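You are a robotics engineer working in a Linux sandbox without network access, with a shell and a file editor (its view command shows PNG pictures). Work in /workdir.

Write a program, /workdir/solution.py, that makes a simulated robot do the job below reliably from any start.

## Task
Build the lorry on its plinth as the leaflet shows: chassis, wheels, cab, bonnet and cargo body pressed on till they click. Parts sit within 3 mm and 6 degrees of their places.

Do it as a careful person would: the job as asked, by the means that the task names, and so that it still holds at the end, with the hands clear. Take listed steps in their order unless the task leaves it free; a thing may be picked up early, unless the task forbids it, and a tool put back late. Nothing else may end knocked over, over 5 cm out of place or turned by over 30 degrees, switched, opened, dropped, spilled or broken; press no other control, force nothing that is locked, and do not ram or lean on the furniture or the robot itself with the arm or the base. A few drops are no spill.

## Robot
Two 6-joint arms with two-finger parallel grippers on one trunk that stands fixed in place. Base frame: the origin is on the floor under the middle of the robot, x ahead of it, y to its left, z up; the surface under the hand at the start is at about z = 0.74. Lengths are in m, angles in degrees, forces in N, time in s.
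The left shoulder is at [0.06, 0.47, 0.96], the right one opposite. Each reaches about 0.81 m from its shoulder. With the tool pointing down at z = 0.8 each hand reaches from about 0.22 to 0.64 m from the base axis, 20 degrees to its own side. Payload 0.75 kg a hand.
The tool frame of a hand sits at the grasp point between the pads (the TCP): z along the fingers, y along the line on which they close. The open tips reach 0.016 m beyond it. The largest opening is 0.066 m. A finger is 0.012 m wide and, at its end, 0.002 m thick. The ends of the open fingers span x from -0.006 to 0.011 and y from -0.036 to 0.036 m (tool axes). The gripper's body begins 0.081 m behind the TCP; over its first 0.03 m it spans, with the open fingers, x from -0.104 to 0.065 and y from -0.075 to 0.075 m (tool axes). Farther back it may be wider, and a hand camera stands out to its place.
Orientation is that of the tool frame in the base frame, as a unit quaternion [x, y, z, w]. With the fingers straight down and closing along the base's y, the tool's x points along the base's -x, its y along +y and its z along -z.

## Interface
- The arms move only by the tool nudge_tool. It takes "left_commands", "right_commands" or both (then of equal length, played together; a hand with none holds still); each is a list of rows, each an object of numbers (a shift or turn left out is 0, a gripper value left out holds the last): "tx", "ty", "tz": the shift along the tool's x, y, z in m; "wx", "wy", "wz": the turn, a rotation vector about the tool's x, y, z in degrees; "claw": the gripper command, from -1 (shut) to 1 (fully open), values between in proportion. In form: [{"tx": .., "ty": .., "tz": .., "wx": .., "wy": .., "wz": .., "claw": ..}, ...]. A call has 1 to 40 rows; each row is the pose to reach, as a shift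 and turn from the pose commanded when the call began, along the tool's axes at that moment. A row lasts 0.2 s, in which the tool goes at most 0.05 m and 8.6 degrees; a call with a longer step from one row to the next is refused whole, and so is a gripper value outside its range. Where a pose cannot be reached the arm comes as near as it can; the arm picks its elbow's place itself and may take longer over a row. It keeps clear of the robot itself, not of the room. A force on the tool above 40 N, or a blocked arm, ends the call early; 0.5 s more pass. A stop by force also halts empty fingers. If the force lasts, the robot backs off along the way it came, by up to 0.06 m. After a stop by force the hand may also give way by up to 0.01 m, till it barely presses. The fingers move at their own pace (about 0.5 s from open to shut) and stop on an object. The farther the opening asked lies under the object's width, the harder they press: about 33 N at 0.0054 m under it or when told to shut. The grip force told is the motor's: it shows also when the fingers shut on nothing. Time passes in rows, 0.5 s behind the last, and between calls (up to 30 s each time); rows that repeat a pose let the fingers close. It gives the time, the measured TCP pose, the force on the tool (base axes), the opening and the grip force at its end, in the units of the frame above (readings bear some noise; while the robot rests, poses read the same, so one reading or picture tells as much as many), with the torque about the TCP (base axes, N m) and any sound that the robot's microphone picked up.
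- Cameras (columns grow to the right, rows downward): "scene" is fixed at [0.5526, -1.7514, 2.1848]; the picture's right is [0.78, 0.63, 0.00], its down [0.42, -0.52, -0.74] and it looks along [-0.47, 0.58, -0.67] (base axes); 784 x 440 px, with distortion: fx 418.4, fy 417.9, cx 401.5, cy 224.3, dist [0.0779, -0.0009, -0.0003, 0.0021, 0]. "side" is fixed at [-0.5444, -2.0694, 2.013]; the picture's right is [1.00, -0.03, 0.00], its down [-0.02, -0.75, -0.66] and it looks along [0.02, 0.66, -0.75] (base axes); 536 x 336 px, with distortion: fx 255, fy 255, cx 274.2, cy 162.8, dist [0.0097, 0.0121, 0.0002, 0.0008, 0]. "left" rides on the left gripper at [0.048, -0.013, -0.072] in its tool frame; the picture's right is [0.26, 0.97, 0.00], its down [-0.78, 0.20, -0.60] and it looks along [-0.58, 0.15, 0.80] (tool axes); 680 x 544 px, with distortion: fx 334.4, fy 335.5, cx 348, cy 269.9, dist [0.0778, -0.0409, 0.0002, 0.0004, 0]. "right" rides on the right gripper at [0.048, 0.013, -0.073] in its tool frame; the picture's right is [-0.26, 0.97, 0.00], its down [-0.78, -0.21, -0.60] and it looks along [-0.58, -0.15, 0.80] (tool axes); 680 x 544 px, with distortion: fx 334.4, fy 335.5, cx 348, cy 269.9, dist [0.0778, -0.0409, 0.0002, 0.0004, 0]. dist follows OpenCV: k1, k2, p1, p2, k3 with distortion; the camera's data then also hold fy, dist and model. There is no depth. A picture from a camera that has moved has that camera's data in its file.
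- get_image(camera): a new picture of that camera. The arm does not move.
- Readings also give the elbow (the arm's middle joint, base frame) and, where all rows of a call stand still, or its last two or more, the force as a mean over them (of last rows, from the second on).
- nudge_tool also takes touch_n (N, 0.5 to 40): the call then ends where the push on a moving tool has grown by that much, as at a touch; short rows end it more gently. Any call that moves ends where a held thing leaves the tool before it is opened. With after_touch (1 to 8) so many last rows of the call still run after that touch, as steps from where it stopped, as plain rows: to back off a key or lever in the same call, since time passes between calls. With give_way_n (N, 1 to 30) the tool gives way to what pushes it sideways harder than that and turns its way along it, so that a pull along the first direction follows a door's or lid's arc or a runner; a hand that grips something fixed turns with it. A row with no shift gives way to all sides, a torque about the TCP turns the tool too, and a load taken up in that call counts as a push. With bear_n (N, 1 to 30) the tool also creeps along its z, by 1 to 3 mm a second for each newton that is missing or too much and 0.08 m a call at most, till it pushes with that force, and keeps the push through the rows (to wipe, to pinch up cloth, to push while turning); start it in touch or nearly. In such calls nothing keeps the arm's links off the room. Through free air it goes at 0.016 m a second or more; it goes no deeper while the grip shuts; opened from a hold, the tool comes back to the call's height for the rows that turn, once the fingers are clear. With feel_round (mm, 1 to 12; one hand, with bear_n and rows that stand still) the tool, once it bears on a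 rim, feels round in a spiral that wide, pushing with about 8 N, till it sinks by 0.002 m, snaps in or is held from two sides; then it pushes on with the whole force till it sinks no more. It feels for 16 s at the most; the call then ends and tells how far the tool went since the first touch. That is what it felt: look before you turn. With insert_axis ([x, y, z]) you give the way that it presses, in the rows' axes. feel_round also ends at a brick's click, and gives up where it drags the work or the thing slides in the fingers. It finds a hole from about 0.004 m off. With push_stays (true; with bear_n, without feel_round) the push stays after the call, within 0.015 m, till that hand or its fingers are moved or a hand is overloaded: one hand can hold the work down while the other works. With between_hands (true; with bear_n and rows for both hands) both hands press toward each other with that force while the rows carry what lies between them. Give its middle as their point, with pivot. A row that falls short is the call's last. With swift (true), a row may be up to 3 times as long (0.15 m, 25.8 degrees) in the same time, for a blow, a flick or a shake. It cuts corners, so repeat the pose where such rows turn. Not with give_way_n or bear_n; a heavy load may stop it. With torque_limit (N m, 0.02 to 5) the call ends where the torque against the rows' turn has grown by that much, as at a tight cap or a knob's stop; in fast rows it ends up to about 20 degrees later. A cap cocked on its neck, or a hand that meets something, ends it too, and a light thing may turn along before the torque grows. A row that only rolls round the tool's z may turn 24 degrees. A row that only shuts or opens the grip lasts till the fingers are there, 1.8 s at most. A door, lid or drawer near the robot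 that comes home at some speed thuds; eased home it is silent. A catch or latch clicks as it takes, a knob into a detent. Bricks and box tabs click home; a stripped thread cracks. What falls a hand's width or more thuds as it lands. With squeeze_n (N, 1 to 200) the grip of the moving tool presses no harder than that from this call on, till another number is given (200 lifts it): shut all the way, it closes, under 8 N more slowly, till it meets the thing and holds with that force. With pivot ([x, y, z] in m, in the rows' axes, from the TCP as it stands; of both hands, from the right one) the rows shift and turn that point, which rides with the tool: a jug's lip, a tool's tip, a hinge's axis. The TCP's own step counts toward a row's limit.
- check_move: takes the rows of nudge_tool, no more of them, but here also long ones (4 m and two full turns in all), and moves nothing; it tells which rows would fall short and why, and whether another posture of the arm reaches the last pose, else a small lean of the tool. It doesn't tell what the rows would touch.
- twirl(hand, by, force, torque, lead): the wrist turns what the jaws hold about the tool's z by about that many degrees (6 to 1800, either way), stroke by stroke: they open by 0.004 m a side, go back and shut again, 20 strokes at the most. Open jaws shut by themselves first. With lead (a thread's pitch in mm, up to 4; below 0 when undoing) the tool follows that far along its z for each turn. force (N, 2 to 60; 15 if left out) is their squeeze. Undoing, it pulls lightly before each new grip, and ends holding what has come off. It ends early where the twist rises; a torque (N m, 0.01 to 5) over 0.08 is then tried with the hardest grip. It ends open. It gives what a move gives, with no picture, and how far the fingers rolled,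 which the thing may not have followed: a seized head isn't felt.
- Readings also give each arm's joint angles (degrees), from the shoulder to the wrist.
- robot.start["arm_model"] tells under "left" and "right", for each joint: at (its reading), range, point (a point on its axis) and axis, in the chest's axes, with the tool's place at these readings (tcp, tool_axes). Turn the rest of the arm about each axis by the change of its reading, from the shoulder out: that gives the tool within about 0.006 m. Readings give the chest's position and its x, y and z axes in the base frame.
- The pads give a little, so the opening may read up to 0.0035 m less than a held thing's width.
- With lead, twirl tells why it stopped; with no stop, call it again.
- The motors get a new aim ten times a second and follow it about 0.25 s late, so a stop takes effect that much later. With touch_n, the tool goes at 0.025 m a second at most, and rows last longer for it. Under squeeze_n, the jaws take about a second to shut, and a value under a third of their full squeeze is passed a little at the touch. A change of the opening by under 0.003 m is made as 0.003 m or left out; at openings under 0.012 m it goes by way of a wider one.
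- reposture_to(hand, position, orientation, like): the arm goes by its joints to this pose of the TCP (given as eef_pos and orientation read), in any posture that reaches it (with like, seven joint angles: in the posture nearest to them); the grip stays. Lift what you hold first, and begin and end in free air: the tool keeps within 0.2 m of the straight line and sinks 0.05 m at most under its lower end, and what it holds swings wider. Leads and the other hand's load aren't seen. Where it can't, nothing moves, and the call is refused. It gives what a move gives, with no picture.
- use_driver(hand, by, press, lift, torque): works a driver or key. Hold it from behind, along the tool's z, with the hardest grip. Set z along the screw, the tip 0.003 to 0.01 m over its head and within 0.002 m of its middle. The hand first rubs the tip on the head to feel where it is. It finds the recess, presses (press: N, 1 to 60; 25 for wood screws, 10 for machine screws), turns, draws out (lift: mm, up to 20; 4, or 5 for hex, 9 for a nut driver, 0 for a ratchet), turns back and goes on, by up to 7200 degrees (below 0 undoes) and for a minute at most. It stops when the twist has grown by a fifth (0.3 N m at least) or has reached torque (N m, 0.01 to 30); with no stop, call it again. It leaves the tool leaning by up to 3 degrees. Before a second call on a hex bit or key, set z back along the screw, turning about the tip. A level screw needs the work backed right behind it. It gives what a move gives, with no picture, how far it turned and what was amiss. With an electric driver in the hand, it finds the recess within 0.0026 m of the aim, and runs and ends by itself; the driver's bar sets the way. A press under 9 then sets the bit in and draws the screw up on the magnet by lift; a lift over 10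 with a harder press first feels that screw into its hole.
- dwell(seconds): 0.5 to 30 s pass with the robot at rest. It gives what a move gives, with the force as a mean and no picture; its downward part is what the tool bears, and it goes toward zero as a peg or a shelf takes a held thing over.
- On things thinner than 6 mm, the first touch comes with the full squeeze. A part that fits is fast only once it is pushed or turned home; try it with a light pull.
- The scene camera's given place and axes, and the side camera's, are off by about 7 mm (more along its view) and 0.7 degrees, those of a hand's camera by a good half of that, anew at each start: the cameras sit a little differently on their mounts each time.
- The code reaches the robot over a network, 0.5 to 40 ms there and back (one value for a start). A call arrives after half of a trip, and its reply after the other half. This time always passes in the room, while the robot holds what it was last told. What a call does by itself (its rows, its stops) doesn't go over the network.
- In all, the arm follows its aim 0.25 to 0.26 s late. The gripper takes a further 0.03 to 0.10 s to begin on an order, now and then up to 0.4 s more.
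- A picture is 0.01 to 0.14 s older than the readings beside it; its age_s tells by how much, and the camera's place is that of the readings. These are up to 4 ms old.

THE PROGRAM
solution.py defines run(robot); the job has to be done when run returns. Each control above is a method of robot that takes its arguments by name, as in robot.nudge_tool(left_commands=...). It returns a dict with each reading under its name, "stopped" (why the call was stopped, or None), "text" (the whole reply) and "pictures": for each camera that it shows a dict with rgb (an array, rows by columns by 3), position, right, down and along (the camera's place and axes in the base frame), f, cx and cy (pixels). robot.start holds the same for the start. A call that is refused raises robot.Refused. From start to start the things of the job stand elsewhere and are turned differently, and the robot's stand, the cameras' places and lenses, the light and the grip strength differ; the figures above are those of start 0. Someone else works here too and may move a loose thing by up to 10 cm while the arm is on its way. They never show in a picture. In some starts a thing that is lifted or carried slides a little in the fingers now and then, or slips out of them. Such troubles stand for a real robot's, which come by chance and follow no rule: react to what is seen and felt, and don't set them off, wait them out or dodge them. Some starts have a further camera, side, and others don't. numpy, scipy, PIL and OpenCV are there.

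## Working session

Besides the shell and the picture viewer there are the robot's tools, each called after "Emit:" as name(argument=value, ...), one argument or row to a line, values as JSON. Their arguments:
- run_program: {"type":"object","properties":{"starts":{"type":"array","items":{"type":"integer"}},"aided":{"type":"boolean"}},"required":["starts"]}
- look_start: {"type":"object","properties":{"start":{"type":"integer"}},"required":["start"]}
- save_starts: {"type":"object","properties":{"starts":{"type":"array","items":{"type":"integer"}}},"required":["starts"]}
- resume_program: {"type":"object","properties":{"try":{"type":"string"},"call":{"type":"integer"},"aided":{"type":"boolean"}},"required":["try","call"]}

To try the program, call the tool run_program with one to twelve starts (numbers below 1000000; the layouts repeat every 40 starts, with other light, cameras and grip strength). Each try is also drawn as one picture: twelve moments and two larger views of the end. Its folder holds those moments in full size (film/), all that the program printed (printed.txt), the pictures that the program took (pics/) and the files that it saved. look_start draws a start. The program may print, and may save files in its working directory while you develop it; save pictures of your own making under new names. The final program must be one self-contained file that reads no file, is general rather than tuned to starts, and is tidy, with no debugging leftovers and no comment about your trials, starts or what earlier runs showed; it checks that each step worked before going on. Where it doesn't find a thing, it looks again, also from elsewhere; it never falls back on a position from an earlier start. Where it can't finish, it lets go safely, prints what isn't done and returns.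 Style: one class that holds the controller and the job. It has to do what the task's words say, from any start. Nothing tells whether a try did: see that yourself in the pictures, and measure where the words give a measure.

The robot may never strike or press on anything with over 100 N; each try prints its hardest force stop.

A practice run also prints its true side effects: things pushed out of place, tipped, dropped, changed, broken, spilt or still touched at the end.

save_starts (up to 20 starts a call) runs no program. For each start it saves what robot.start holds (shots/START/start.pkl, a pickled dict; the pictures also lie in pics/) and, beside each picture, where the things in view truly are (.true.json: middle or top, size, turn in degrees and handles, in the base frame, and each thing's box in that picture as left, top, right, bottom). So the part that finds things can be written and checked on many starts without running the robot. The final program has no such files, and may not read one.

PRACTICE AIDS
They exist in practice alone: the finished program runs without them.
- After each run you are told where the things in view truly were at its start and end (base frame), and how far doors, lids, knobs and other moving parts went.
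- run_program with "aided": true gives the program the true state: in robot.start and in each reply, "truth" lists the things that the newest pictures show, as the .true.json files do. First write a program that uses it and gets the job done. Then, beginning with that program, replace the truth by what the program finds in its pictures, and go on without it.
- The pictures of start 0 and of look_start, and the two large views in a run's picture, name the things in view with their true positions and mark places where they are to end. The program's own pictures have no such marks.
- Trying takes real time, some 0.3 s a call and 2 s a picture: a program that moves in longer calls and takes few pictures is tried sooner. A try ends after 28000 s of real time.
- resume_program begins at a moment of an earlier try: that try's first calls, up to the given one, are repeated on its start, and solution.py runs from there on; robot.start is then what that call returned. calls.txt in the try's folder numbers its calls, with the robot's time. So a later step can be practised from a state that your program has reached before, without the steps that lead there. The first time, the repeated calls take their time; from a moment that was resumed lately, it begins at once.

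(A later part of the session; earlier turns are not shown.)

```bash
cd /workdir; cat src/b_parts.py src/e_state.py
```

```text
# ---------------------------------------------------------------- the kit (millimetres; x to the lorry's rear, z up)

# Log brightness and two log colour ratios of each paint, and how much light and shade spread them.
PALETTE = dict(
    mat=(4.5, -0.33, -0.02, 0.45, 0.07, 0.08), wood=(5.1, 0.10, -0.31, 0.35, 0.06, 0.08),
    slate=(4.8, -0.04, 0.03, 0.4, 0.06, 0.07), brass=(4.2, 0.21, -1.05, 0.6, 0.12, 0.35),
    steel=(5.1, -0.02, -0.05, 0.6, 0.08, 0.1), black=(4.25, -0.045, 0.0, 0.45, 0.07, 0.08),
    hole=(3.5, -0.08, -0.06, 0.45, 0.15, 0.25), tan=(4.95, 0.16, -0.51, 0.45, 0.07, 0.1),
    floor=(4.35, 0.21, -0.56, 0.45, 0.07, 0.12), glass=(4.8, -0.2, 0.13, 0.45, 0.07, 0.12),
    red=(4.6, 0.83, -0.5, 0.45, 0.2, 0.16), grey=(5.0, -0.07, 0.02, 0.4, 0.06, 0.07),
    iron=(4.55, -0.08, 0.01, 0.45, 0.07, 0.08), leather=(4.3, 0.37, -0.46, 0.45, 0.1, 0.12),
    olive=(4.35, -0.085, -0.42, 0.45, 0.06, 0.12), blue=(4.5, -0.47, 0.68, 0.5, 0.12, 0.16),
    cream=(5.35, 0.02, -0.14, 0.35, 0.06, 0.08), amber=(4.85, 0.42, -0.73, 0.45, 0.2, 0.28),
    stand=(4.45, 0.16, -0.52, 0.5, 0.08, 0.13), tyre=(3.95, -0.02, -0.01, 0.45, 0.07, 0.08),
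    grille=(4.0, -0.05, -0.18, 0.55, 0.14, 0.2), finger=(3.8, 0.0, -0.02, 0.5, 0.07, 0.09))
PAINTS = list(PALETTE)
TONES, SPREADS = np.array(list(PALETTE.values()), np.float32).reshape(-1, 2, 3).transpose(1, 0, 2)


def span(half, middle=0.0):
    return middle - half, middle + half


def peg(at, radius, low, high, paint):
    return [rod('z', at, radius, low, high - 1.5, paint), rod('z', at, radius, high - 1.5, high, paint, radius - 0.8)]


def hole(at, radius, level):
    return rod('z', at, radius, level - 0.02, level + 0.02, 'hole')


def bevelled(a, b, top, bottom=0.01):
    """The outline of a rectangle with its upper and lower corners cut."""
    return [(a[0] + bottom, b[0]), (a[1] - bottom, b[0]), (a[1], b[0] + bottom), (a[1], b[1] - top),
            (a[1] - top, b[1]), (a[0] + top, b[1]), (a[0], b[1] - top), (a[0], b[0] + bottom)]


def mat_solids(side):
    """A parts mat with its wheel cradles and, on the right, the slotted holders."""
    solids = [prism('z', bevelled(span(165), span(165), 4.7, 4.7), 0, 8, 'mat')]
    for offset in (-1, 1):
        solids += [box(span(21, x), span(1.9, 128.2 * side + 11.7 * offset), (8, 25.4), 'stand') for x in CRADLES]
        solids += [box(span(2.8, x + 5.8 * offset), span(30, -18), (8, 16.7), 'stand') for x in HOLDERS if side < 0]
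    return solids


def kit_solids():
    kit = {}
    kit['plinth'] = [box(span(155), span(72), (0, 11.7), 'slate')]
    for x, radius in ((-34.8, 4.7), (40.4, 3.3)):
        kit['plinth'] += [rod('z', (x, 0), 10.7, 11.7, 16.3, 'brass', 8), rod('z', (x, 0), 7.9, 16.3, 48, 'brass')]
        kit['plinth'] += peg((x, 0), radius, 48, 57, 'steel')
    kit['chassis'] = [box((-138.4, 144), span(19.9), (14.2, 24), 'black'),
                      box((-144, -138.4), span(43.7), (14.8, 22.8), 'black'), hole((-33, 0), 5.2, 24), hole((42, 0), 3.7, 24)]
    for x in (-98.1, 87.4):
        kit['chassis'] += [prism('y', bevelled(span(7, x), span(7, 7.6), 3.5, 3.5), -30.3, 30.3, 'black'),
                           rod('y', (x, 7.6), 3.3, -44.2, 44.2, 'steel')]
    for x, y, radius in ((-130.3, 12, 2.8), (-130.3, -12, 2.8), (-106.2, 0, 3.3), (-82.1, 0, 2.3), (-47.9, 0, 3.3),
                         (-11.9, 0, 2.3), (13.1, 12, 2.8), (13.1, -12, 2.8), (62.1, 0, 3.3), (122.2, 0, 2.3)):
        kit['chassis'].append(rod('z', (x, y), radius, 24, 32, 'black', radius - 0.4))
    kit['wheel'] = [rod('z', (0, 0), 25.9, -6.6, 6.6, 'tyre'), rod('z', (0, 0), 15.2, 9, 9.15, 'tan'), hole((0, 0), 4, -9.1)]
    kit['wheel'] += mirrored([rod('z', (0, 0), 25.9, 6.6, 9.1, 'tyre', 23)], 'z')
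    kit['radiator'] = [prism('x', bevelled(span(22), (0, 44.2), 6.1), -6.1, 6.1, 'tan'), rod('z', (0, 0), 2.9, 44, 46.8, 'steel'),
                       box(span(6.12), span(18), (6.6, 37.3), 'grille')]
    kit['engine'] = [box(span(21.9), span(12.9), (0, 24.1), 'iron'), box((-20.1, 7.8), span(9), (24.1, 30.3), 'red'),
                     rod('z', (15.3, 0), 6, 24.1, 35, 'black')]
    kit['cab'] = [box(span(29.9), span(45.9), (0, 8.8), 'tan'), box((-20.9, 26.6), span(43.1), (1, 8.9), 'floor'),
                  box((-30, -20.9), span(46), (0.1, 43.9), 'tan'), box((26.6, 30), span(46), (0.1, 72), 'tan'),
                  box((-27.7, -23.3), span(42.3), (43, 43.92), 'floor'), box((26.58, 30.02), span(22), (50.1, 64.1), 'black'),
                  hole((-18.8, 0), 3.4, 8.9), hole((17, 0), 2.5, 8.9), rod('z', (-11.8, -20.9), 2.4, 8.9, 18, 'black')]
    kit['cab'] += mirrored([box(span(29), (43.1, 46.05), (0.1, 35.9), 'tan'), box((18.3, 29.9), (38.1, 45.9), (0.1, 71.9), 'tan'),
                            rod('z', (23.6, 40.1), 2.4, 71.9, 79, 'tan'), rod('z', (11.8, 14.8), 2, 8.9, 17.5, 'floor'),
                            rod('z', (11.8, 26.8), 2, 8.9, 17.5, 'floor')])
    kit['bonnet'] = [prism('x', bevelled(span(23.4), (43.7, 50), 6.2), -28.3, 35.3, 'tan')]
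    kit['bonnet'] += mirrored([box((-28.3, 35.3), (20.4, 23.4), (0, 43.7), 'tan'), box((-28.2, 35.2), (17, 20.4), (6, 43.7), 'tan'),
                               rod('x', (40, 27.7), 5.2, -21.9, -15, 'black', 3), rod('x', (40, 27.7), 5, -22.2, -21.9, 'steel')])
    for (x0, z0), (x1, z1) in (((-35, 12.2), (-23, 22.2)), ((-23, 22.2), (19.1, 22.2)), ((19.1, 22.2), (35.2, 7.1))):
        kit['bonnet'] += mirrored([prism('y', [(x0, z0), (x1, z1), (x1, z1 - 2.5), (x0, z0 - 2.5)], 23.4, 52.1, 'black')])
    kit['steering'] = [rod('z', (0, 0), 7.45, 0, 3, 'black'), rod('z', (0, 0), 7.45, 3, 5, 'black', 4.9),
                       rod('z', (0, 0), 4.9, 5, 33.5, 'black'), rod('z', (0, 0), 4, 33.5, 36.1, 'black')]
    rim = rod('y', (9.65, 37), 1.9, 0, 0, 'black')[0]
    kit['steering'] += [(rim @ turn(Z, angle), rim @ turn(Z, angle + 22.5), 'black') for angle in np.arange(0, 360, 22.5)]
    kit['seat'] = [box(span(12), span(12.7), (0, 9.7), 'black'), prism('y', bevelled(span(12), (9.7, 15.5), 2), -13, 13, 'leather'),
                   prism('y', bevelled((5.1, 12), (13, 44), 1.9), -12.2, 12.2, 'leather')]
    kit['windscreen'] = [box(span(2), span(42), (0, 38), 'tan')] + mirrored([box(span(2.02), (1.7, 37.9), (15, 35.1), 'glass')])
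    kit['roof'] = [prism('x', [(-46, 0), (46, 0), (46, 8.2), (42.3, 11.6), (15.1, 13.6), (-15.1, 13.6), (-42.3, 11.6), (-46, 8.2)],
                         -29, 29, 'cream')] + [box((-28.2, -22.2), span(2.9, y), (12.6, 16), 'amber') for y in (-13, 0, 13)]
    kit['tank'] = [box(span(8.6), span(18.9), (0, 10), 'black'), prism('y', bevelled(span(9.9), (9.4, 31), 3.7, 3.7), -28, 28, 'grey')]
    kit['tank'] += mirrored([prism('y', bevelled(span(10.1), (9.2, 31.2), 3.8, 3.8), 15.5, 18.6, 'black')])
    kit['cargo'] = [box(span(60), span(49.9), (12.3, 15.9), 'olive'), box((-60.01, -56.1), span(50.01), (12.3, 48), 'olive'),
                    box(span(48), span(20), (0, 12.3), 'olive')] + peg((20, 0), 3.4, 15.9, 29.2, 'steel')
    kit['cargo'] += mirrored([box(span(59.9), (46.4, 50), (12.3, 40.1), 'olive'), box((49, 51.9), (42.2, 46.4), (15.9, 40), 'olive'),
                              box((56.7, 59.8), (42.2, 46.4), (15.9, 40), 'olive')] + peg((-35, 22), 3.6, 15.9, 26.1, 'olive'))
    kit['drum'] = [rod('z', (0, 0), 14.2, 0, 42.4, 'blue'), hole((0, 0), 4, 0)]
    kit['tailgate'] = [box(span(2), span(46), (0, 26), 'olive')] + mirrored([box(span(2.02), (27.9, 38.2), (17.4, 23.4), 'red')])
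    return kit


CRADLES, HOLDERS = (-118.1, -28), (98.3, 140.3)
ROUND = ('wheel', 'steering', 'drum')
REVERSIBLE = ('radiator', 'windscreen', 'tank', 'tailgate')
# The steps that end with a click, each with the point on its part where a fingertip can press it home.
CLICKS = {0: (3, 0, 24), 7: (0, 0, 8.9), 8: (3, 0, 50), 15: (0, 0, 15.9), **dict.fromkeys((1, 2, 3, 4), (0, 0, 9.1))}

# The leaflet's steps: part, its place on the plinth, its turn about x there, and the depth to which it engages.
STEPS = [('chassis', (-1.7, 0, 33.8), 0, 9),
         ('wheel', (-99.8, 39.8, 41.4), -90, 13.5), ('wheel', (85.7, 39.8, 41.4), -90, 13.5),
         ('wheel', (-99.8, -39.8, 41.4), 90, 13.5), ('wheel', (85.7, -39.8, 41.4), 90, 13.5),
         ('radiator', (-132, 0, 57.8), 0, 8), ('engine', (-95.9, 0, 57.8), 0, 8), ('cab', (-30.7, 0, 57.8), 0, 8),
         ('bonnet', (-96.8, 0, 51.8), 0, 50), ('steering', (-42.5, -20.9, 66.7), 0, 9),
         ('seat', (-18.9, -20.8, 66.7), 0, 9), ('seat', (-18.9, 20.8, 66.7), 0, 9), ('windscreen', (-56.2, 0, 91.8), 0, 10),
         ('roof', (-30.2, 0, 129.8), 0, 7), ('tank', (11.4, 0, 57.8), 0, 8), ('cargo', (90.4, 0, 57.8), 0, 8),
         ('drum', (55.4, 22, 73.7), 0, 10), ('drum', (55.4, -22, 73.7), 0, 10), ('wheel', (110.4, 0, 82.8), 0, 13),
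         ('tailgate', (144.7, 0, 73.7), 0, 24)]
CARRIERS = [-1] + [0] * 8 + [7] * 5 + [0] * 2 + [15] * 4
ON_RIGHT_MAT = (3, 4, 12, 13, 15, 16, 17, 18, 19)
FINDING_ORDER = (1, 2, 3, 4, 12, 19, 0, 7, 8, 15, 13, 18, 16, 17, 14, 6, 5, 10, 11, 9)
# The steps whose parts come in a cradle or holder: the place on the mat and the turn about x.
STANDS = {1: ((-118.1, 128.2, 34), -90), 2: ((-28, 128.2, 34), -90), 3: ((-118.1, -128.2, 34), 90),
          4: ((-28, -128.2, 34), 90), 12: ((140.3, -18, 8), 0), 19: ((98.3, -18, 8), 0)}

# Where each part can be pinched: the point between the fingertips, the closing axis, the width and a cost.
PINCHES = dict(
    chassis=[((x, 0, 18), Y, 39.8, abs(x + 4) / 20) for x in (-24, -4, 16)],
    wheel=[((0, 0, z), Y, 51.8, z / 4) for z in (0, 2)],
    radiator=[((0, 0, 30), X, 12.2, 0), ((0, 0, 28), Y, 44, 0.3)],
    engine=[((0, 0, 15), Y, 25.8, 0), ((0, 0, 15), X, 43.8, 0.3)],
    cab=[((0, 0, 35), X, 60, 0), ((-25.5, 0, 34), X, 9.1, 0.6), ((28.3, 0, 62), X, 3.4, 1.5),
         ((0, 32, 34), X, 60, 2), ((0, -32, 34), X, 60, 2)]
    + [((x, y, z), Y, 3, 1.5) for x, z in ((-2, 28), (8, 30)) for y in (-44.5, 44.5)],
    bonnet=[((4, 0, 35), Y, 46.8, 0)],
    steering=[((0, 0, 35.5), Y, 23.2, 0), ((0, 0, 20), Y, 9.8, 1)],
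    seat=[((7.5, 0, 38), Y, 24.4, 0), ((5.5, 0, 39), Y, 24.4, 0.4), ((0, 0, 9), Y, 26, 0.5), ((8.5, 0, 33), X, 6.9, 0.5), ((0, 0, 7), X, 24, 0.5)],
    windscreen=[((0, y, 29), X, 4, abs(y) / 40) for y in (-24, 0, 24)],
    roof=[((0, y, 6.5), X, 58, abs(y) / 30) for y in (-20, 0, 20)],
    tank=[((x, 0, 21), Y, 56, abs(x) / 10) for x in (-3, 0, 3)] + [((0, 0, 21), X, 19.8, 0)],
    cargo=[((-58, y, 37), X, 3.9, 0.2 + abs(y) / 40) for y in (-20, 0, 20)]
    + [((x, y, 29), Y, 3.6, abs(x) / 40) for x in (-25, 0, 25) for y in (-48.2, 48.2)],
    drum=[((0, 0, 30), Y, 28.4, 0), ((0, 0, 21), Y, 28.4, 0.3)],
    tailgate=[((0, y, 19), X, 4, abs(y) / 40) for y in (-20, 0, 20)])


# ---------------------------------------------------------------- the controller and the job

# How far an arm may be off: its joints' zeros, their sag, its camera's seat, and its joints in the present posture.
CALIBRATION = np.radians([1.5, 1, 1, 2.5, 2, 2.5] + [0.01, 0.5, 0.5, 0.3, 0.3, 0.01] + [0.17] * 3 + [0.4] * 3 + [0.12] * 6)
VIEW_NOISE = np.array([0.0003] * 3 + [0.001] * 3)
# How a part slips in the fingers, a slab slides and a part tumbles: millimetres and degrees.
SLIP, SLIDE, TUMBLE = np.array([[[4, 0.4, 4], [2, 16, 2]], [[10, 10, 0.1], [0.02, 0.02, 3]], [[3, 3, 3], [8, 8, 8]]])
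GOOD_FIT = 0.45
WIDE_FIT = ((20, (10, 6, 4)), (9, (3, 2)), (4, (1.4, 1)))
WIDEST_FIT = ((32, (18, 12, 8)),) + WIDE_FIT
FINE_FIT = ((10, (5, 3, 2)), (4, (1.4, 1)))
# Views of the left mat, mirrored for the right one: offset, direction, distance and the wrist's spin.
MAT_VIEWS = [((0, 0, 0), (0.4, 0, -1), 0.44, 0), ((0, 0, 0), (0.3, -0.4, -1), 0.38, 100), ((0, 0.02, 0), (0.35, 0.2, -1), 0.38, -100),
             ((0.07, 0.05, 0), (0.35, 0, -1), 0.29, 0), ((-0.07, 0.04, 0), (-0.1, 0, -1), 0.29, 0),
             ((0, -0.23, 0), (0.35, -0.55, -1), 0.38, 40)]
LARGE = 0.09
HOVER, LIFT, PICK_PLAY, DROP_PLAY = 0.045, 0.03, 0.005, 0.0
REGRASP_COST, AWKWARD = 7, 5
# Views of one spot: direction, mirrored for the right arm, and the wrist's spin.
SPOT_VIEWS = [((0.35, 0, -1), 0), ((0.2, -0.6, -1), 100), ((-0.1, 0.45, -1), -100)]
CLICK_FORCES, BRACE_FORCES, SQUEEZE = (8, 14, 19, 24, 28, 32, 32), (8, 16, 22, 25), 17
PARK = np.array([0, -22, 118, 0, 80, 0.0])


class LorryBuilder:
    """Finds the parts with the hand cameras, and fits them one by one in the leaflet's order."""

    def __init__(self, robot):
        self.robot = robot
        self.forms = {kind: shape(solids) for kind, solids in kit_solids().items()}
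        self.forms.update(blade=shape(finger_solids()[:1]), knuckle=shape(finger_solids()[1:], 0.1),
                          hand=shape(hand_solids(), 9),
                          forearm=shape([box(span(45), span(45), (0, 300), 'finger')], 9))
        for name, side in (('left', 1), ('right', -1)):
            self.forms.update({name + ' mat': shape(mat_solids(side)), name + ' stands': shape(mat_solids(side)[1:], 9)})
        self.table = shape([box((-205, 450), span(800), (-30, 0), 'wood')], 9), pose((0.34, 0, TABLE))
        self.platform = shape([box((-400, 180), span(600), (600, 840), 'finger')], 9), np.eye(4)
        self.leaflet = shape([prism('y', [(215, 0), (400, 0), (400, 275), (350, 275)], -800, 800, 'cream')], 9), pose((0.34, 0, TABLE))
        self.finger_skin = np.vstack([skin(finger_solids()[:1], 3.5), skin(finger_solids()[1:], 10)])
        self.hand_skin = skin(hand_solids(), 14)
        self.hand_corners = (points := self.hand_balls(0.01)[0])[ConvexHull(points).vertices]
        for kind in PINCHES:
            form = self.forms[kind]
            form.aspects, form.rests, form.grasps = aspects(form), rests(form, kind in ROUND), self.grasps(kind)
        self.covariance = np.diag(np.tile(CALIBRATION, 2) ** 2)
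        self.pokes = downward_turns()
        self.bodies, self.mats, self.parts, self.plinth = [], [], [], None
        self.clicks, self.random = 0, np.random.default_rng(0)
        self.arms = self.left, self.right = [
            Record(name=name, side=side, slot=slot, calibration=np.zeros(24), mount=camera_mount(side), command=None,
                   lag=np.array([[-0.15, -1.5, -0.45, -0.1, -0.3, -0.2], [0.15, -0.05, 0.4, 0.1, 0.2, 0.2]]),
                   q=PARK, parent=None, claw=1.0, held=None, grip=0.0, adrift=True)
            for name, side, slot in (('left', 1, 0), ('right', -1, 24))]
        self.read(robot.start)

    # ------------------------------------------------------------ what is known: arms, cameras and bodies

    def read(self, reply):
        self.reply = reply
        for sound in re.findall(r'heard:.*', reply['text']):
            self.clicks += sound.count('snap') + sound.count('click') - sound.count('pop')
        for arm in self.arms:
            turned = Rotation.from_quat(reply[arm.name + '_orientation']).as_matrix()
            arm.reading = pose(reply[arm.name + '_eef_pos'], turned)
            q = fused(arm.side, arm.reading, np.delete(reply[arm.name + '_joint angles'], 2) - JOINT_ZERO)
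            self.fade(arm, np.linalg.norm(q - arm.q))
            arm.q, arm.width, arm.force = q, reply[arm.name + '_gripper_width'], np.array(reply[arm.name + '_force'])

    def fade(self, arm, degrees):
        """Forgets an arm's error in its last posture as it moves away from that."""
        k, kept = arm.slot + np.arange(18, 24), np.exp(-degrees / 60)
        arm.calibration[18:] *= kept
        self.covariance[k] *= kept
        self.covariance[:, k] *= kept
        self.covariance[k, k] += (1 - kept ** 2) * CALIBRATION[18:] ** 2

    def other(self, arm):
        return self.right if arm is self.left else self.left

    def misreading(self, arm, q):
        zero, sag, _, present = np.degrees(arm.calibration).reshape(4, 6)
        return zero + sag * gravity_load(arm.side, q) + present

    def tool(self, arm, q=None):
        """Where the tool truly is at a reading."""
        q = arm.q if q is None else q
        return forward(arm.side, q + self.misreading(arm, q)).tool

    def joints(self, arm, T):
        """The reading at which the tool truly is at T."""
        q = joints_for(arm.side, T)
        return q - self.misreading(arm, q)

    def add_body(self, kind):
        body = Record(kind=kind, form=self.forms[kind], slot=len(self.covariance), parent=None, T=np.eye(4),
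                      found=False, hidden=False, sure=False, fitted=False, clicked=False, score=0.0, seen=0, shunned=0.0, home=None)
        self.covariance = block_diag(self.covariance, np.eye(6))
        self.bodies.append(body)
        return body

    def doubt(self, body, millimetres, degrees):
        """Restarts a body's uncertainty, in its parent's axes."""
        k = slice(body.slot, body.slot + 6)
        self.covariance[k], self.covariance[:, k] = 0, 0
        self.covariance[k, k] = np.diag(np.r_[np.ones(3) * millimetres / 1000, np.radians(np.ones(3) * degrees)] ** 2)

    def shake(self, body, millimetres, degrees):
        """Adds to a body's uncertainty."""
        k = np.arange(6) + body.slot
        self.covariance[k, k] += np.r_[np.ones(3) * millimetres / 1000, np.radians(np.ones(3) * degrees)] ** 2

    def where(self, thing):
        """The pose of a body, or of an arm's tool."""
        if not hasattr(thing, 'form'):
            return self.tool(thing)
        return thing.T if thing.parent is None else self.where(thing.parent) @ thing.T

    def rides(self, thing, carrier):
        return thing is not None and (thing is carrier or self.rides(thing.parent, carrier))

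    def middle(self, body):
        return apply(self.where(body), centre(body.form))

    def attach(self, body, parent):
        """Lets a body ride on an arm, on another body or on nothing from now on."""
        T = self.where(body)
        body.parent, body.T = parent, np.eye(4)
        body.T = inverse(self.where(body)) @ T
        for arm in self.arms:
            arm.held = body if arm is parent else None if arm.held is body else arm.held

    def items(self, but=()):
        return [(b.form, self.where(b)) for b in self.bodies if b.found and not any(b is other for other in but)]

    def correct(self, change):
        for arm in self.arms:
            arm.calibration += change[arm.slot:arm.slot + 24]
        for body in self.bodies:
            pivot = pose(apply(body.T, centre(body.form)))
            body.T = pivot @ step(change[body.slot:body.slot + 6]) @ inverse(pivot) @ body.T

    # ------------------------------------------------------------ looking

    def look(self, arms):
        """A view from each of the arms, once they are at rest."""
        self.read(self.robot.dwell(seconds=0.5))
        views = list(map(develop, [self.robot.get_image(camera=arm.name)['pictures'][arm.name] for arm in arms]))
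        for arm, view in zip(arms, views):
            view.arm, view.q, view.opening, view.other = arm, arm.q, arm.width, self.limbs(self.other(arm))
            view.error, view.noise, view.camera = np.zeros(6), VIEW_NOISE, None
            fingers = np.median(view.tones[-100:-40, np.r_[10:60, -60:-10]], (0, 1))
            view.cast[1:] = (fingers - TONES[PAINTS.index('finger')])[1:]
        return views

    def camera(self, view):
        if view.camera is not None:
            return view.camera
        return self.tool(view.arm, view.q) @ step(view.error) @ view.arm.mount @ step(view.arm.calibration[12:18])

    def fingers(self, T, opening):
        return [(self.forms[name], T @ pose(Y * flip * opening / 2, np.diag([1, flip, 1])))
                for flip in (1, -1) for name in ('blade', 'knuckle')]

    def scene(self, view, column=0, size=0):
        """All that a view shows, in the camera's axes, and (with size) how it moves there as the state changes."""
        arm, to_camera = view.arm, inverse(self.camera(view))
        tool = inverse(arm.mount @ step(arm.calibration[12:18]))
        items = self.fingers(tool, view.opening) + [(form, to_camera @ T) for form, T in view.other + [self.table]]
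        owners = [arm, None, arm] + [None] * (len(items) - 3)
        for body in self.bodies:
            if body.found and not body.hidden:
                items.append((body.form, tool @ body.T if body.parent is arm else to_camera @ self.where(body)))
                owners.append(body)
        if not size:
            return items, owners
        on_hand = np.zeros((6, size))
        on_hand[:, arm.slot + 12:arm.slot + 18] = -np.eye(6)
        in_room = on_hand - adjoint(to_camera) @ self.arm_rates(arm, view.q, size)
        in_room[:, column:column + 6] = -adjoint(tool)
        rates = []
        for owner, (_, T) in zip(owners, items):
            rates.append(on_hand if self.rides(owner, arm) else in_room)
            while owner is not None and owner is not arm:
                own = np.zeros((6, size))
                if hasattr(owner, 'form'):
                    T = T @ inverse(owner.T)
                    own[:, owner.slot:owner.slot + 6] = adjoint(T @ pose(apply(owner.T, centre(owner.form))))
                else:
                    own = adjoint(to_camera) @ self.arm_rates(owner, owner.q, size)
                rates[-1], owner = rates[-1] + own, owner.parent
        return items, owners, rates

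    def arm_rates(self, arm, q, size):
        chain, rates = forward(arm.side, q + self.misreading(arm, q)), np.zeros((6, size))
        twists = np.c_[np.cross(chain.points, chain.axes), chain.axes].T
        rates[:, arm.slot:arm.slot + 24] = np.c_[twists, twists * gravity_load(arm.side, q), np.zeros((6, 6)), twists]
        return rates

    def balance(self, view):
        """Takes the picture's exposure and colour cast from the surfaces that should show in it."""
        uv = pixel_grid((0, 0), view.size, 16)
        paint = cast(self.scene(view)[0], np.zeros(3), sight(view, uv)).paint
        known = np.isin(paint, [PAINTS.index(name) for name in ('mat', 'slate', 'olive', 'tan')]) & usable(view, uv)
        if known.sum() > 30:
            view.cast = np.median(sample(view.tones, uv[known]) - TONES[paint[known]], 0)

    def edge_terms(self, views, reach, only):
        """For each view and thing in it: its edge points' candidates, and how they move with the state."""
        terms, first = [], len(self.covariance)
        for k, view in enumerate(views):
            items, owners, rates = self.scene(view, first + 6 * k, first + 6 * len(views))
            chosen = [i for i, owner in enumerate(owners) if owner is not None and (only is None or self.rides(owner, only))]
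            edges = outline(view, items, chosen, 3.0)
            if len(edges.uv):
                offsets, merits = edge_candidates(view, edges, reach)
                motion = edge_rates(view, edges)
                terms += [Record(owner=owners[i], offsets=offsets[m], merits=merits[m], motion=motion[m], rates=rates[i])
                          for i, m in ((i, edges.item == i) for i in chosen) if m.any()]
        return terms

    def adjust(self, views, schedule=FINE_FIT, only=None):
        """Fits the arms' calibration and all poses, or only one body's pose, to the edges in the views."""
        first = len(self.covariance)
        prior = block_diag(self.covariance, *[np.diag(view.noise ** 2) for view in views])
        moved = np.concatenate([np.zeros(first)] + [view.error for view in views])
        free = np.arange(len(prior)) if only is None else only.slot + np.arange(6)
        information = np.linalg.inv(prior[np.ix_(free, free)])
        for reach, blurs in schedule:
            for view in views if only is None else ():
                self.balance(view)
            terms, change = self.edge_terms(views, reach, only), np.zeros(len(prior))
            for blur in np.repeat(blurs, 3):
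                matrix, pull = information.copy(), -information @ moved[free]
                for term in terms:
                    aim, term.trust = assign(term.offsets, term.merits, term.motion @ (term.rates @ change), blur)
                    weights = term.trust * np.clip(term.trust.mean() * 6 - 1.2, 0.02, 1) / blur ** 2 / (1 + len(aim) / 80)
                    rates, weighted = term.rates[:, free], term.motion.T * weights
                    matrix += rates.T @ (weighted @ term.motion @ rates)
                    pull += rates.T @ (weighted @ aim)
                change[free] = np.linalg.solve(matrix, pull)
            self.correct(change)
            moved += change
            for view, error in zip(views, moved[first:].reshape(-1, 6)):
                view.error = error.copy()
        if only is None:
            self.covariance = np.linalg.inv(matrix)[:first, :first]
        for body in self.bodies if only is None else [only]:
            trust = np.concatenate([np.zeros(0)] + [term.trust for term in terms if self.rides(term.owner, body)])
            body.seen, body.score = len(trust), trust.sum() / (len(trust) + 1)

    def search(self, body, views):
        """Fits a body from other poses near its own, and keeps one that is clearly better."""
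        held = any(body is arm.held for arm in self.arms)
        spread = SLIP if held else TUMBLE if body.kind in PINCHES else SLIDE
        pivot, start = pose(PINCH_POINT if held else apply(body.T, centre(body.form))), body.T
        best = 1.15 * body.score ** 2 * body.seen, start
        self.doubt(body, *spread)
        for shift, angles in self.random.normal(size=(10, 2, 3)) * spread:
            body.T = pivot @ step(np.r_[shift / 1000, np.radians(angles)]) @ inverse(pivot) @ start
            self.adjust(views, WIDE_FIT, only=body)
            best = max(best, (body.score ** 2 * body.seen, body.T), key=lambda fit: fit[0])
            if body.score > GOOD_FIT + 0.05 and best[1] is body.T:
                break
        body.T = best[1]
        self.doubt(body, *spread / 3)

    def observe(self, arms, schedule=FINE_FIT, suspects=()):
        """Fits all to a view from each of the arms; suspects that fit badly are tried in other poses."""
        views = self.look(arms)
        for view in views:
            view.noise = VIEW_NOISE / 5
            self.fade(view.arm, 1)
        self.adjust(views, schedule)
        for body in suspects:
            if body.score < GOOD_FIT and body.seen > 40:
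                self.search(body, views)
                self.adjust(views)
        for view in views:
            view.camera = self.camera(view)
        return views
```

```bash
cd /workdir; cat dev/harness.py dev/t_job.py dev/t_servo.py dev/mk.sh dev/sm.sh dev/lg.sh dev/plot.py
```

```text
import pickle, time, traceback
np.set_printoptions(precision=1, suppress=True, linewidth=200)
LIMIT = 7
class Logged:
    def __init__(s, robot, log): s.robot, s.log, s.start, s.Refused, s.n, s.t, s.calls, s.pictures, s.truth, s.last = robot, log, robot.start, robot.Refused, 0, 0, [], {}, {}, []
    def __getattr__(s, name):
        def call(**k):
            r = getattr(s.robot, name)(**k); s.n += 1
            if r.get('truth'): s.last = r['truth'] if isinstance(r['truth'], list) else next((v for v in r['truth'].values() if isinstance(v, list)), [])
            if name == 'get_image':
                s.pictures[k['camera']] = r['pictures'][k['camera']]
                if 'heard' in r['text']: s.log('  #%d image %s' % (s.n, r['text']))
                return r
            s.t = r.get('time', s.t)
            hands = [h for h in ('left', 'right') if h + '_commands' in k or k.get('hand') == h]
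            s.calls.append((s.n, name, k, {a: b for a, b in r.items() if a not in ('pictures', 'truth')}))
            if name == 'dwell' and 'heard' not in r['text']: return r
            if name == 'nudge_tool' and max(len(k.get(h + '_commands', [])) for h in hands) == 1 and 'heard' not in r['text'] and not r['stopped']: return r
            extra = [l for l in r['text'].splitlines() if not l.startswith(('time', 'left', 'right', 'chest'))]
            s.log('  #%d %s %s %s' % (s.n, name[:6], ' '.join('%s n%d %s F%s w%.1f g%.0f' % (h[0], len(k.get(h + '_commands', [])),
                  np.array([k[h + '_commands'][-1][a] * 1e3 for a in ('tx', 'ty', 'tz')]) if h + '_commands' in k else '', np.array(r[h + '_force']), r[h + '_gripper_width'] * 1e3, r[h + '_grip_force']) for h in hands),
                  {a: b for a, b in k.items() if a not in ('left_commands', 'right_commands', 'position', 'orientation', 'like', 'hand')} or '') + ' | '.join(extra))
            return r
        return call
class Dev(LorryBuilder):
    def __init__(s, robot):
        s.file = open('log.txt', 'w'); s.k = 0; s.tag = 'survey'; s.store = open('views.pkl', 'wb'); s.servo = open('servo.pkl', 'wb')
        super().__init__(Logged(robot, s.write))
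    def write(s, text): s.file.write(text + '\n'); s.file.flush()
    def note(s, text, v=None):
        s.write('%5.0f %s: %s %s' % (s.robot.t, s.tag, text, '' if v is None else '%s %s' % (v[:3] * 1e3, np.degrees(v[3:]))))
        if text.startswith(('before', 'crept', 'result')) and s.robot.last:
            out = []
            for b in (s.parts[int(s.tag.split()[0])], s.plinth):
                c = [x for x in s.robot.last if 'centre' in x and b.kind[:4].replace('tank', 'fuel') in x['name'].replace('cab roof', 'roof').replace('cab', 'cab ')]
                if c:
                    x = min(c, key=lambda x: np.linalg.norm(x['centre'] - s.middle(b))); out.append(((s.middle(b) - x['centre']) * 1e3, x.get('tilt')))
            if len(out) == 2: s.write('        truth: est-true rel. plinth %s tilt %s (plinth %s)' % (out[0][0] - out[1][0], out[0][1], out[1][0]))
    def setback(s, e):
        s.setbacks = getattr(s, 'setbacks', 0) + 1
        s.note('SETBACK %r' % e); s.write(''.join(traceback.format_tb(e.__traceback__)[-4:]) if type(e) is not RuntimeError else '    at ' + '>'.join(f.name for f in traceback.extract_tb(e.__traceback__)))
        if s.setbacks >= LIMIT: raise SystemError('too many setbacks')
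    def judge(s, body, fits, margin):
        super().judge(body, fits, margin)
        s.note('judge %s found %s sure %s at %s up %s | ' % (body.kind, body.found, body.sure, s.middle(body) * 1e3, np.round(body.T[2, :3] * 10)) + ' '.join('%.0f(c%.0f s%.2f n%d)' % (f.rating, f.colours, f.score, f.seen) for f in fits))
    def shove(s, slab, goal):
        s.note('shove ' + slab.kind, gap(slab.T, goal)); super().shove(slab, goal); s.note('shoved', gap(goal, slab.T))
    def snapshot(s):
        return dict(bodies=[(b.kind, b.T.copy(), b.found, None if b.parent is None else getattr(b.parent, 'name', None) or [x is b.parent for x in s.bodies].index(True)) for b in s.bodies],
                    cal=[a.calibration.copy() for a in s.arms], reply={k: v for k, v in s.reply.items() if k != 'pictures'}, cov=np.float32(s.covariance.diagonal()))
    def trace(s, left, aside, load, keenness, stuck): s.traced.append((left * 1e3, np.linalg.norm(aside) * 1e3, load, keenness, stuck, *aside * 1e3))
    def creep(s, *a):
        s.traced = []
        try: super().creep(*a)
        finally:
            t = np.array(s.traced); pickle.dump((s.tag, s.robot.n, t), s.servo); s.servo.flush(); e = max(1, len(t) // 14)
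            s.write('  creep r%.0f n%d (left/aside/load) ' % (a[-1] * 1e3, len(t)) + ' '.join('%.1f/%.1f/%.0f' % tuple(r[:3]) for r in t[::-1][::e][::-1]))
    def search(s, body, views):
        score, T = body.score, body.T; super().search(body, views); s.note('search %s from %.2f' % (body.kind, score), gap(T, body.T))
    def look(s, arms):
        views = super().look(arms)
        for view in views:
            s.k += 1; view.k = s.k; pic = dict(s.robot.pictures[view.arm.name]); pic['rgb'] = s.robot.n
            pickle.dump((view.arm.name, pic, s.snapshot(), s.tag), s.store); s.store.flush()
        return views
    def observe(s, arms, *a, **k):
        tools, held, plinth = [s.tool(arm) for arm in arms], arms[0].held, s.plinth.T; T = held and held.T
        views = super().observe(arms, *a, **k)
        for view in views:
            items, owners = s.scene(view); im = np.ascontiguousarray((255 * np.clip(view.rgb / 255, 0, 1) ** 0.75).astype(np.uint8)[..., ::-1])
            e = outline(view, items, [i for i, o in enumerate(owners) if o is not None], 4.0)
            for (u, v), i in zip(e.uv, e.item): im[int(v + .5), int(u + .5)] = (0, 255, 255) if owners[i] is held else (255, 0, 255)
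            cv2.putText(im, '%d %s' % (view.k, s.tag), (5, 535), 0, 0.7, (0, 255, 0), 2); cv2.imwrite('ov%03d.jpg' % view.k, im, [1, 85])
        mm = np.array([1e3] * 3 + [57.3] * 3)
        s.write('  look %s tool %s plinth %s ' % ([v.k for v in views], gap(tools[0], s.tool(arms[0]))[:3] * 1e3, (gap(plinth, s.plinth.T) * mm)[[0, 1, 5]])
                + ('hand %s ' % (gap(T @ inverse(T), held.T @ inverse(T)) * mm) if held else '') + ' '.join('%s:%.2f/%d' % (b.kind[:4], b.score, b.seen) for b in s.bodies if b.found and b.seen > 40 and (not b.fitted or b.score < 0.45)))
        return views
    def finish(s):
        pickle.dump(s.robot.calls, open('calls.pkl', 'wb'))
def run(robot):
    b = Dev(robot)
    try:
        b.build()
    except Exception:
        b.write(traceback.format_exc()); print(traceback.format_exc()[-300:])
    b.finish()
def run(robot):
    b = Dev(robot)
    for arm in b.arms: b.park(arm)
    random = np.random.default_rng(int(abs(robot.start['left_eef_pos'][0] * 1e4 + robot.start['right_eef_pos'][1] * 1e4)))
    HALF = np.array([0.2, 1.1, 0.25, 0.22, 0.35, 0.25]); RATE = np.array([.12, .045, .12, .12, .12, .12]); P = np.array([0, 0, 0.03]); out = []
    def tip(arm, q): return apply(forward(arm.side, q).tool, P)
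    def absolute(arm, c):
        arm.command = forward(arm.side, c).tool
        b.read(b.robot.reposture_to(hand=arm.name, position=arm.command[:3, 3].tolist(), like=np.insert(c + JOINT_ZERO, 2, 0).tolist(), orientation=Rotation.from_matrix(arm.command[:3, :3]).as_quat().tolist()))
    arm = b.left
    for trial in range(16):
        variant = trial % 4
        while not variant:
            az, reach = random.uniform(-25, 5), random.uniform(0.46, 0.6)
            T = pose(np.array([0.06, 0.47 * arm.side, 0.9]) + turn(Z, az * arm.side) @ X * reach, turn(Z, az * arm.side) @ turn(X, random.uniform(-20, 20)) @ turn(Y, 180 - random.uniform(0, 30)) @ turn(Z, random.uniform(-100, 100)))
            if joint_room(joints_for(arm.side, pose(Z * 0.02) @ T)) > 12: break
        b.follow(arm, [joints_for(arm.side, pose(Z * 0.02 + random.normal(size=3) * 0.002) @ T)])
        b.follow(arm, b.line(arm, T), 0.4); b.follow(arm, b.line(arm, T), 0.4)
        target, mid, last, rows, extra = apply(T, P), b.lead(arm, arm.q[None], np.zeros((1, 6)))[0], arm.q, [], np.zeros(6)
        for k in range(32):
            J = point_rates(arm.side, arm.q, P)[:3]; err = target - tip(arm, arm.q); lateral = np.linalg.norm(err[:2])
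            want = np.r_[err[:2], -0.0002 if k < 8 else -0.0012 * np.clip(1.3 - lateral / 0.0006, 0.1, 1)]
            w = np.array([0.5, 1.0, 0.3, 1, 1, 0.01]); dq = w ** 2 * (J.T @ np.linalg.solve(J * w ** 2 @ J.T, want))
            moved = np.abs(arm.q - last) > 0.07; last = arm.q
            if variant < 2:
                extra = np.where(moved, 0.5 * extra, extra) + dq * [0.2, 0.8, 0.2, 0.2, 0.2, 0.2]
                u = np.clip(dq / 0.1, -1, 1) * HALF * 0.5 + extra; u[1] = HALF[1] * 0.8 + extra[1]
            else:
                extra = np.where(moved | (extra * dq < 0), 0, extra) + dq * [0.4, 0.8, 0.4, 0.4, 0.4, 0.4]
                u = np.clip(dq / 0.05, -1, 1) * HALF * 0.45 + extra; u[1] = HALF[1] * 0.8 + extra[1]
            rows.append(np.r_[-err, arm.q, u, b.robot.t])
            try:
                absolute(arm, arm.q + mid + u) if variant % 2 else b.drive([(arm, [forward(arm.side, arm.q + mid + u).tool])])
            except robot.Refused as e:
                b.note('refused %s' % e)
        out.append((variant, arm.side, np.array(rows), arm.lag.copy()))
        pickle.dump(out, open('servo.pkl', 'wb'))
    b.finish()
#!/bin/sh
# builds solution.py = src + harness + given test
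cat /workdir/dev/harness.py "$1" > /tmp/t2.py && python3 /workdir/dev/build.py /tmp/t2.py && python3 -m py_compile /workdir/solution.py
#!/bin/sh
# sm.sh run start : one line per step
grep -v '^  #\|^  look\|^  creep\|truth:\|^    at' /workdir/runs/$1_start$2/log.txt | grep -v 'survey: judge' | awk '
/: plan /{ if (out) print out; out=$1" "$2" "$3" "substr($5,1,1) $6 ($8=="True"?" RG":""); next}
/: before/{out=out" b"; next} /: crept/{out=out" c"; next} /: search/{out=out" S("substr($5,1,4)")"; next}
/: result/{s=$0; sub(/.*result /,"",s); gsub(/  */," ",s); sub(/ score/,"",s); sub(/click /,"",s); out=out" OK"s; next}
/SETBACK/{s=$0; sub(/.*Error/,"",s); out=out" !!"substr(s,1,60); next}
/: judge/{out=out" J"$7; next} /: shove /{out=out" shove"; next} /: station|: shoved/{next}
{out=out" | "substr($0,1,80)} END{print out}' | cut -c1-${3:-200}
#!/bin/sh
# lg.sh run start : notes only
grep -v '^  #\|^  look' runs/$1_start$2/log.txt | grep -v 'survey: judge' | sed 's/  */ /g' | cut -c1-${3:-150}
import cv2,numpy as np
COL=[(0,0,220),(220,0,0),(0,150,0),(0,140,220),(160,0,160),(100,100,100)]
def panel(series,W=1300,H=150,label='',dots=False,lim=None):
    im=np.full((H,W,3),255,'u1'); xs=np.concatenate([s[0] for s in series]); ys=np.concatenate([s[1] for s in series])
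    x0,x1,y0,y1=lim or (xs.min(),xs.max(),ys.min(),ys.max()+1e-9)
    P=lambda x,y:np.c_[45+(np.asarray(x)-x0)/(x1-x0)*(W-50),H-14-(np.asarray(y)-y0)/(y1-y0)*(H-20)].astype('i4')
    def ticks(a,b,n):
        s=10**np.floor(np.log10((b-a)/n)); s*=next(m for m in (1,2,5,10) if (b-a)/(s*m)<=n); return np.arange(np.ceil(a/s),b/s+1e-9)*s
    for y in ticks(y0,y1,6):
        p=P([x0,x1],[y,y]); cv2.line(im,tuple(p[0]),tuple(p[1]),(215,)*3 if abs(y)>1e-9 else (150,)*3); cv2.putText(im,'%g'%round(y,4),(2,int(p[0,1])+4),0,0.38,(0,0,0))
    for x in ticks(x0,x1,W//70):
        p=P([x,x],[y0,y1]); cv2.line(im,tuple(p[0]),tuple(p[1]),(215,)*3 if abs(x)>1e-9 else (150,)*3); cv2.putText(im,'%g'%round(x,4),(int(p[0,0])-10,H-2),0,0.38,(0,0,0))
    for (x,y),c in zip(series,COL):
        p=P(x,y)
        if not dots: cv2.polylines(im,[p],False,c,1,cv2.LINE_AA)
        for a in p: cv2.circle(im,tuple(map(int,a)),1 if dots else 2,c,-1)
    cv2.putText(im,label,(50,14),0,0.5,(0,0,0)); return im
def save(panels,cols=1,f='/tmp/a.png'):
    while len(panels)%cols: panels.append(panels[0]*0+255)
    cv2.imwrite(f,np.vstack([np.hstack(panels[i:i+cols]) for i in range(0,len(panels),cols)]))
```

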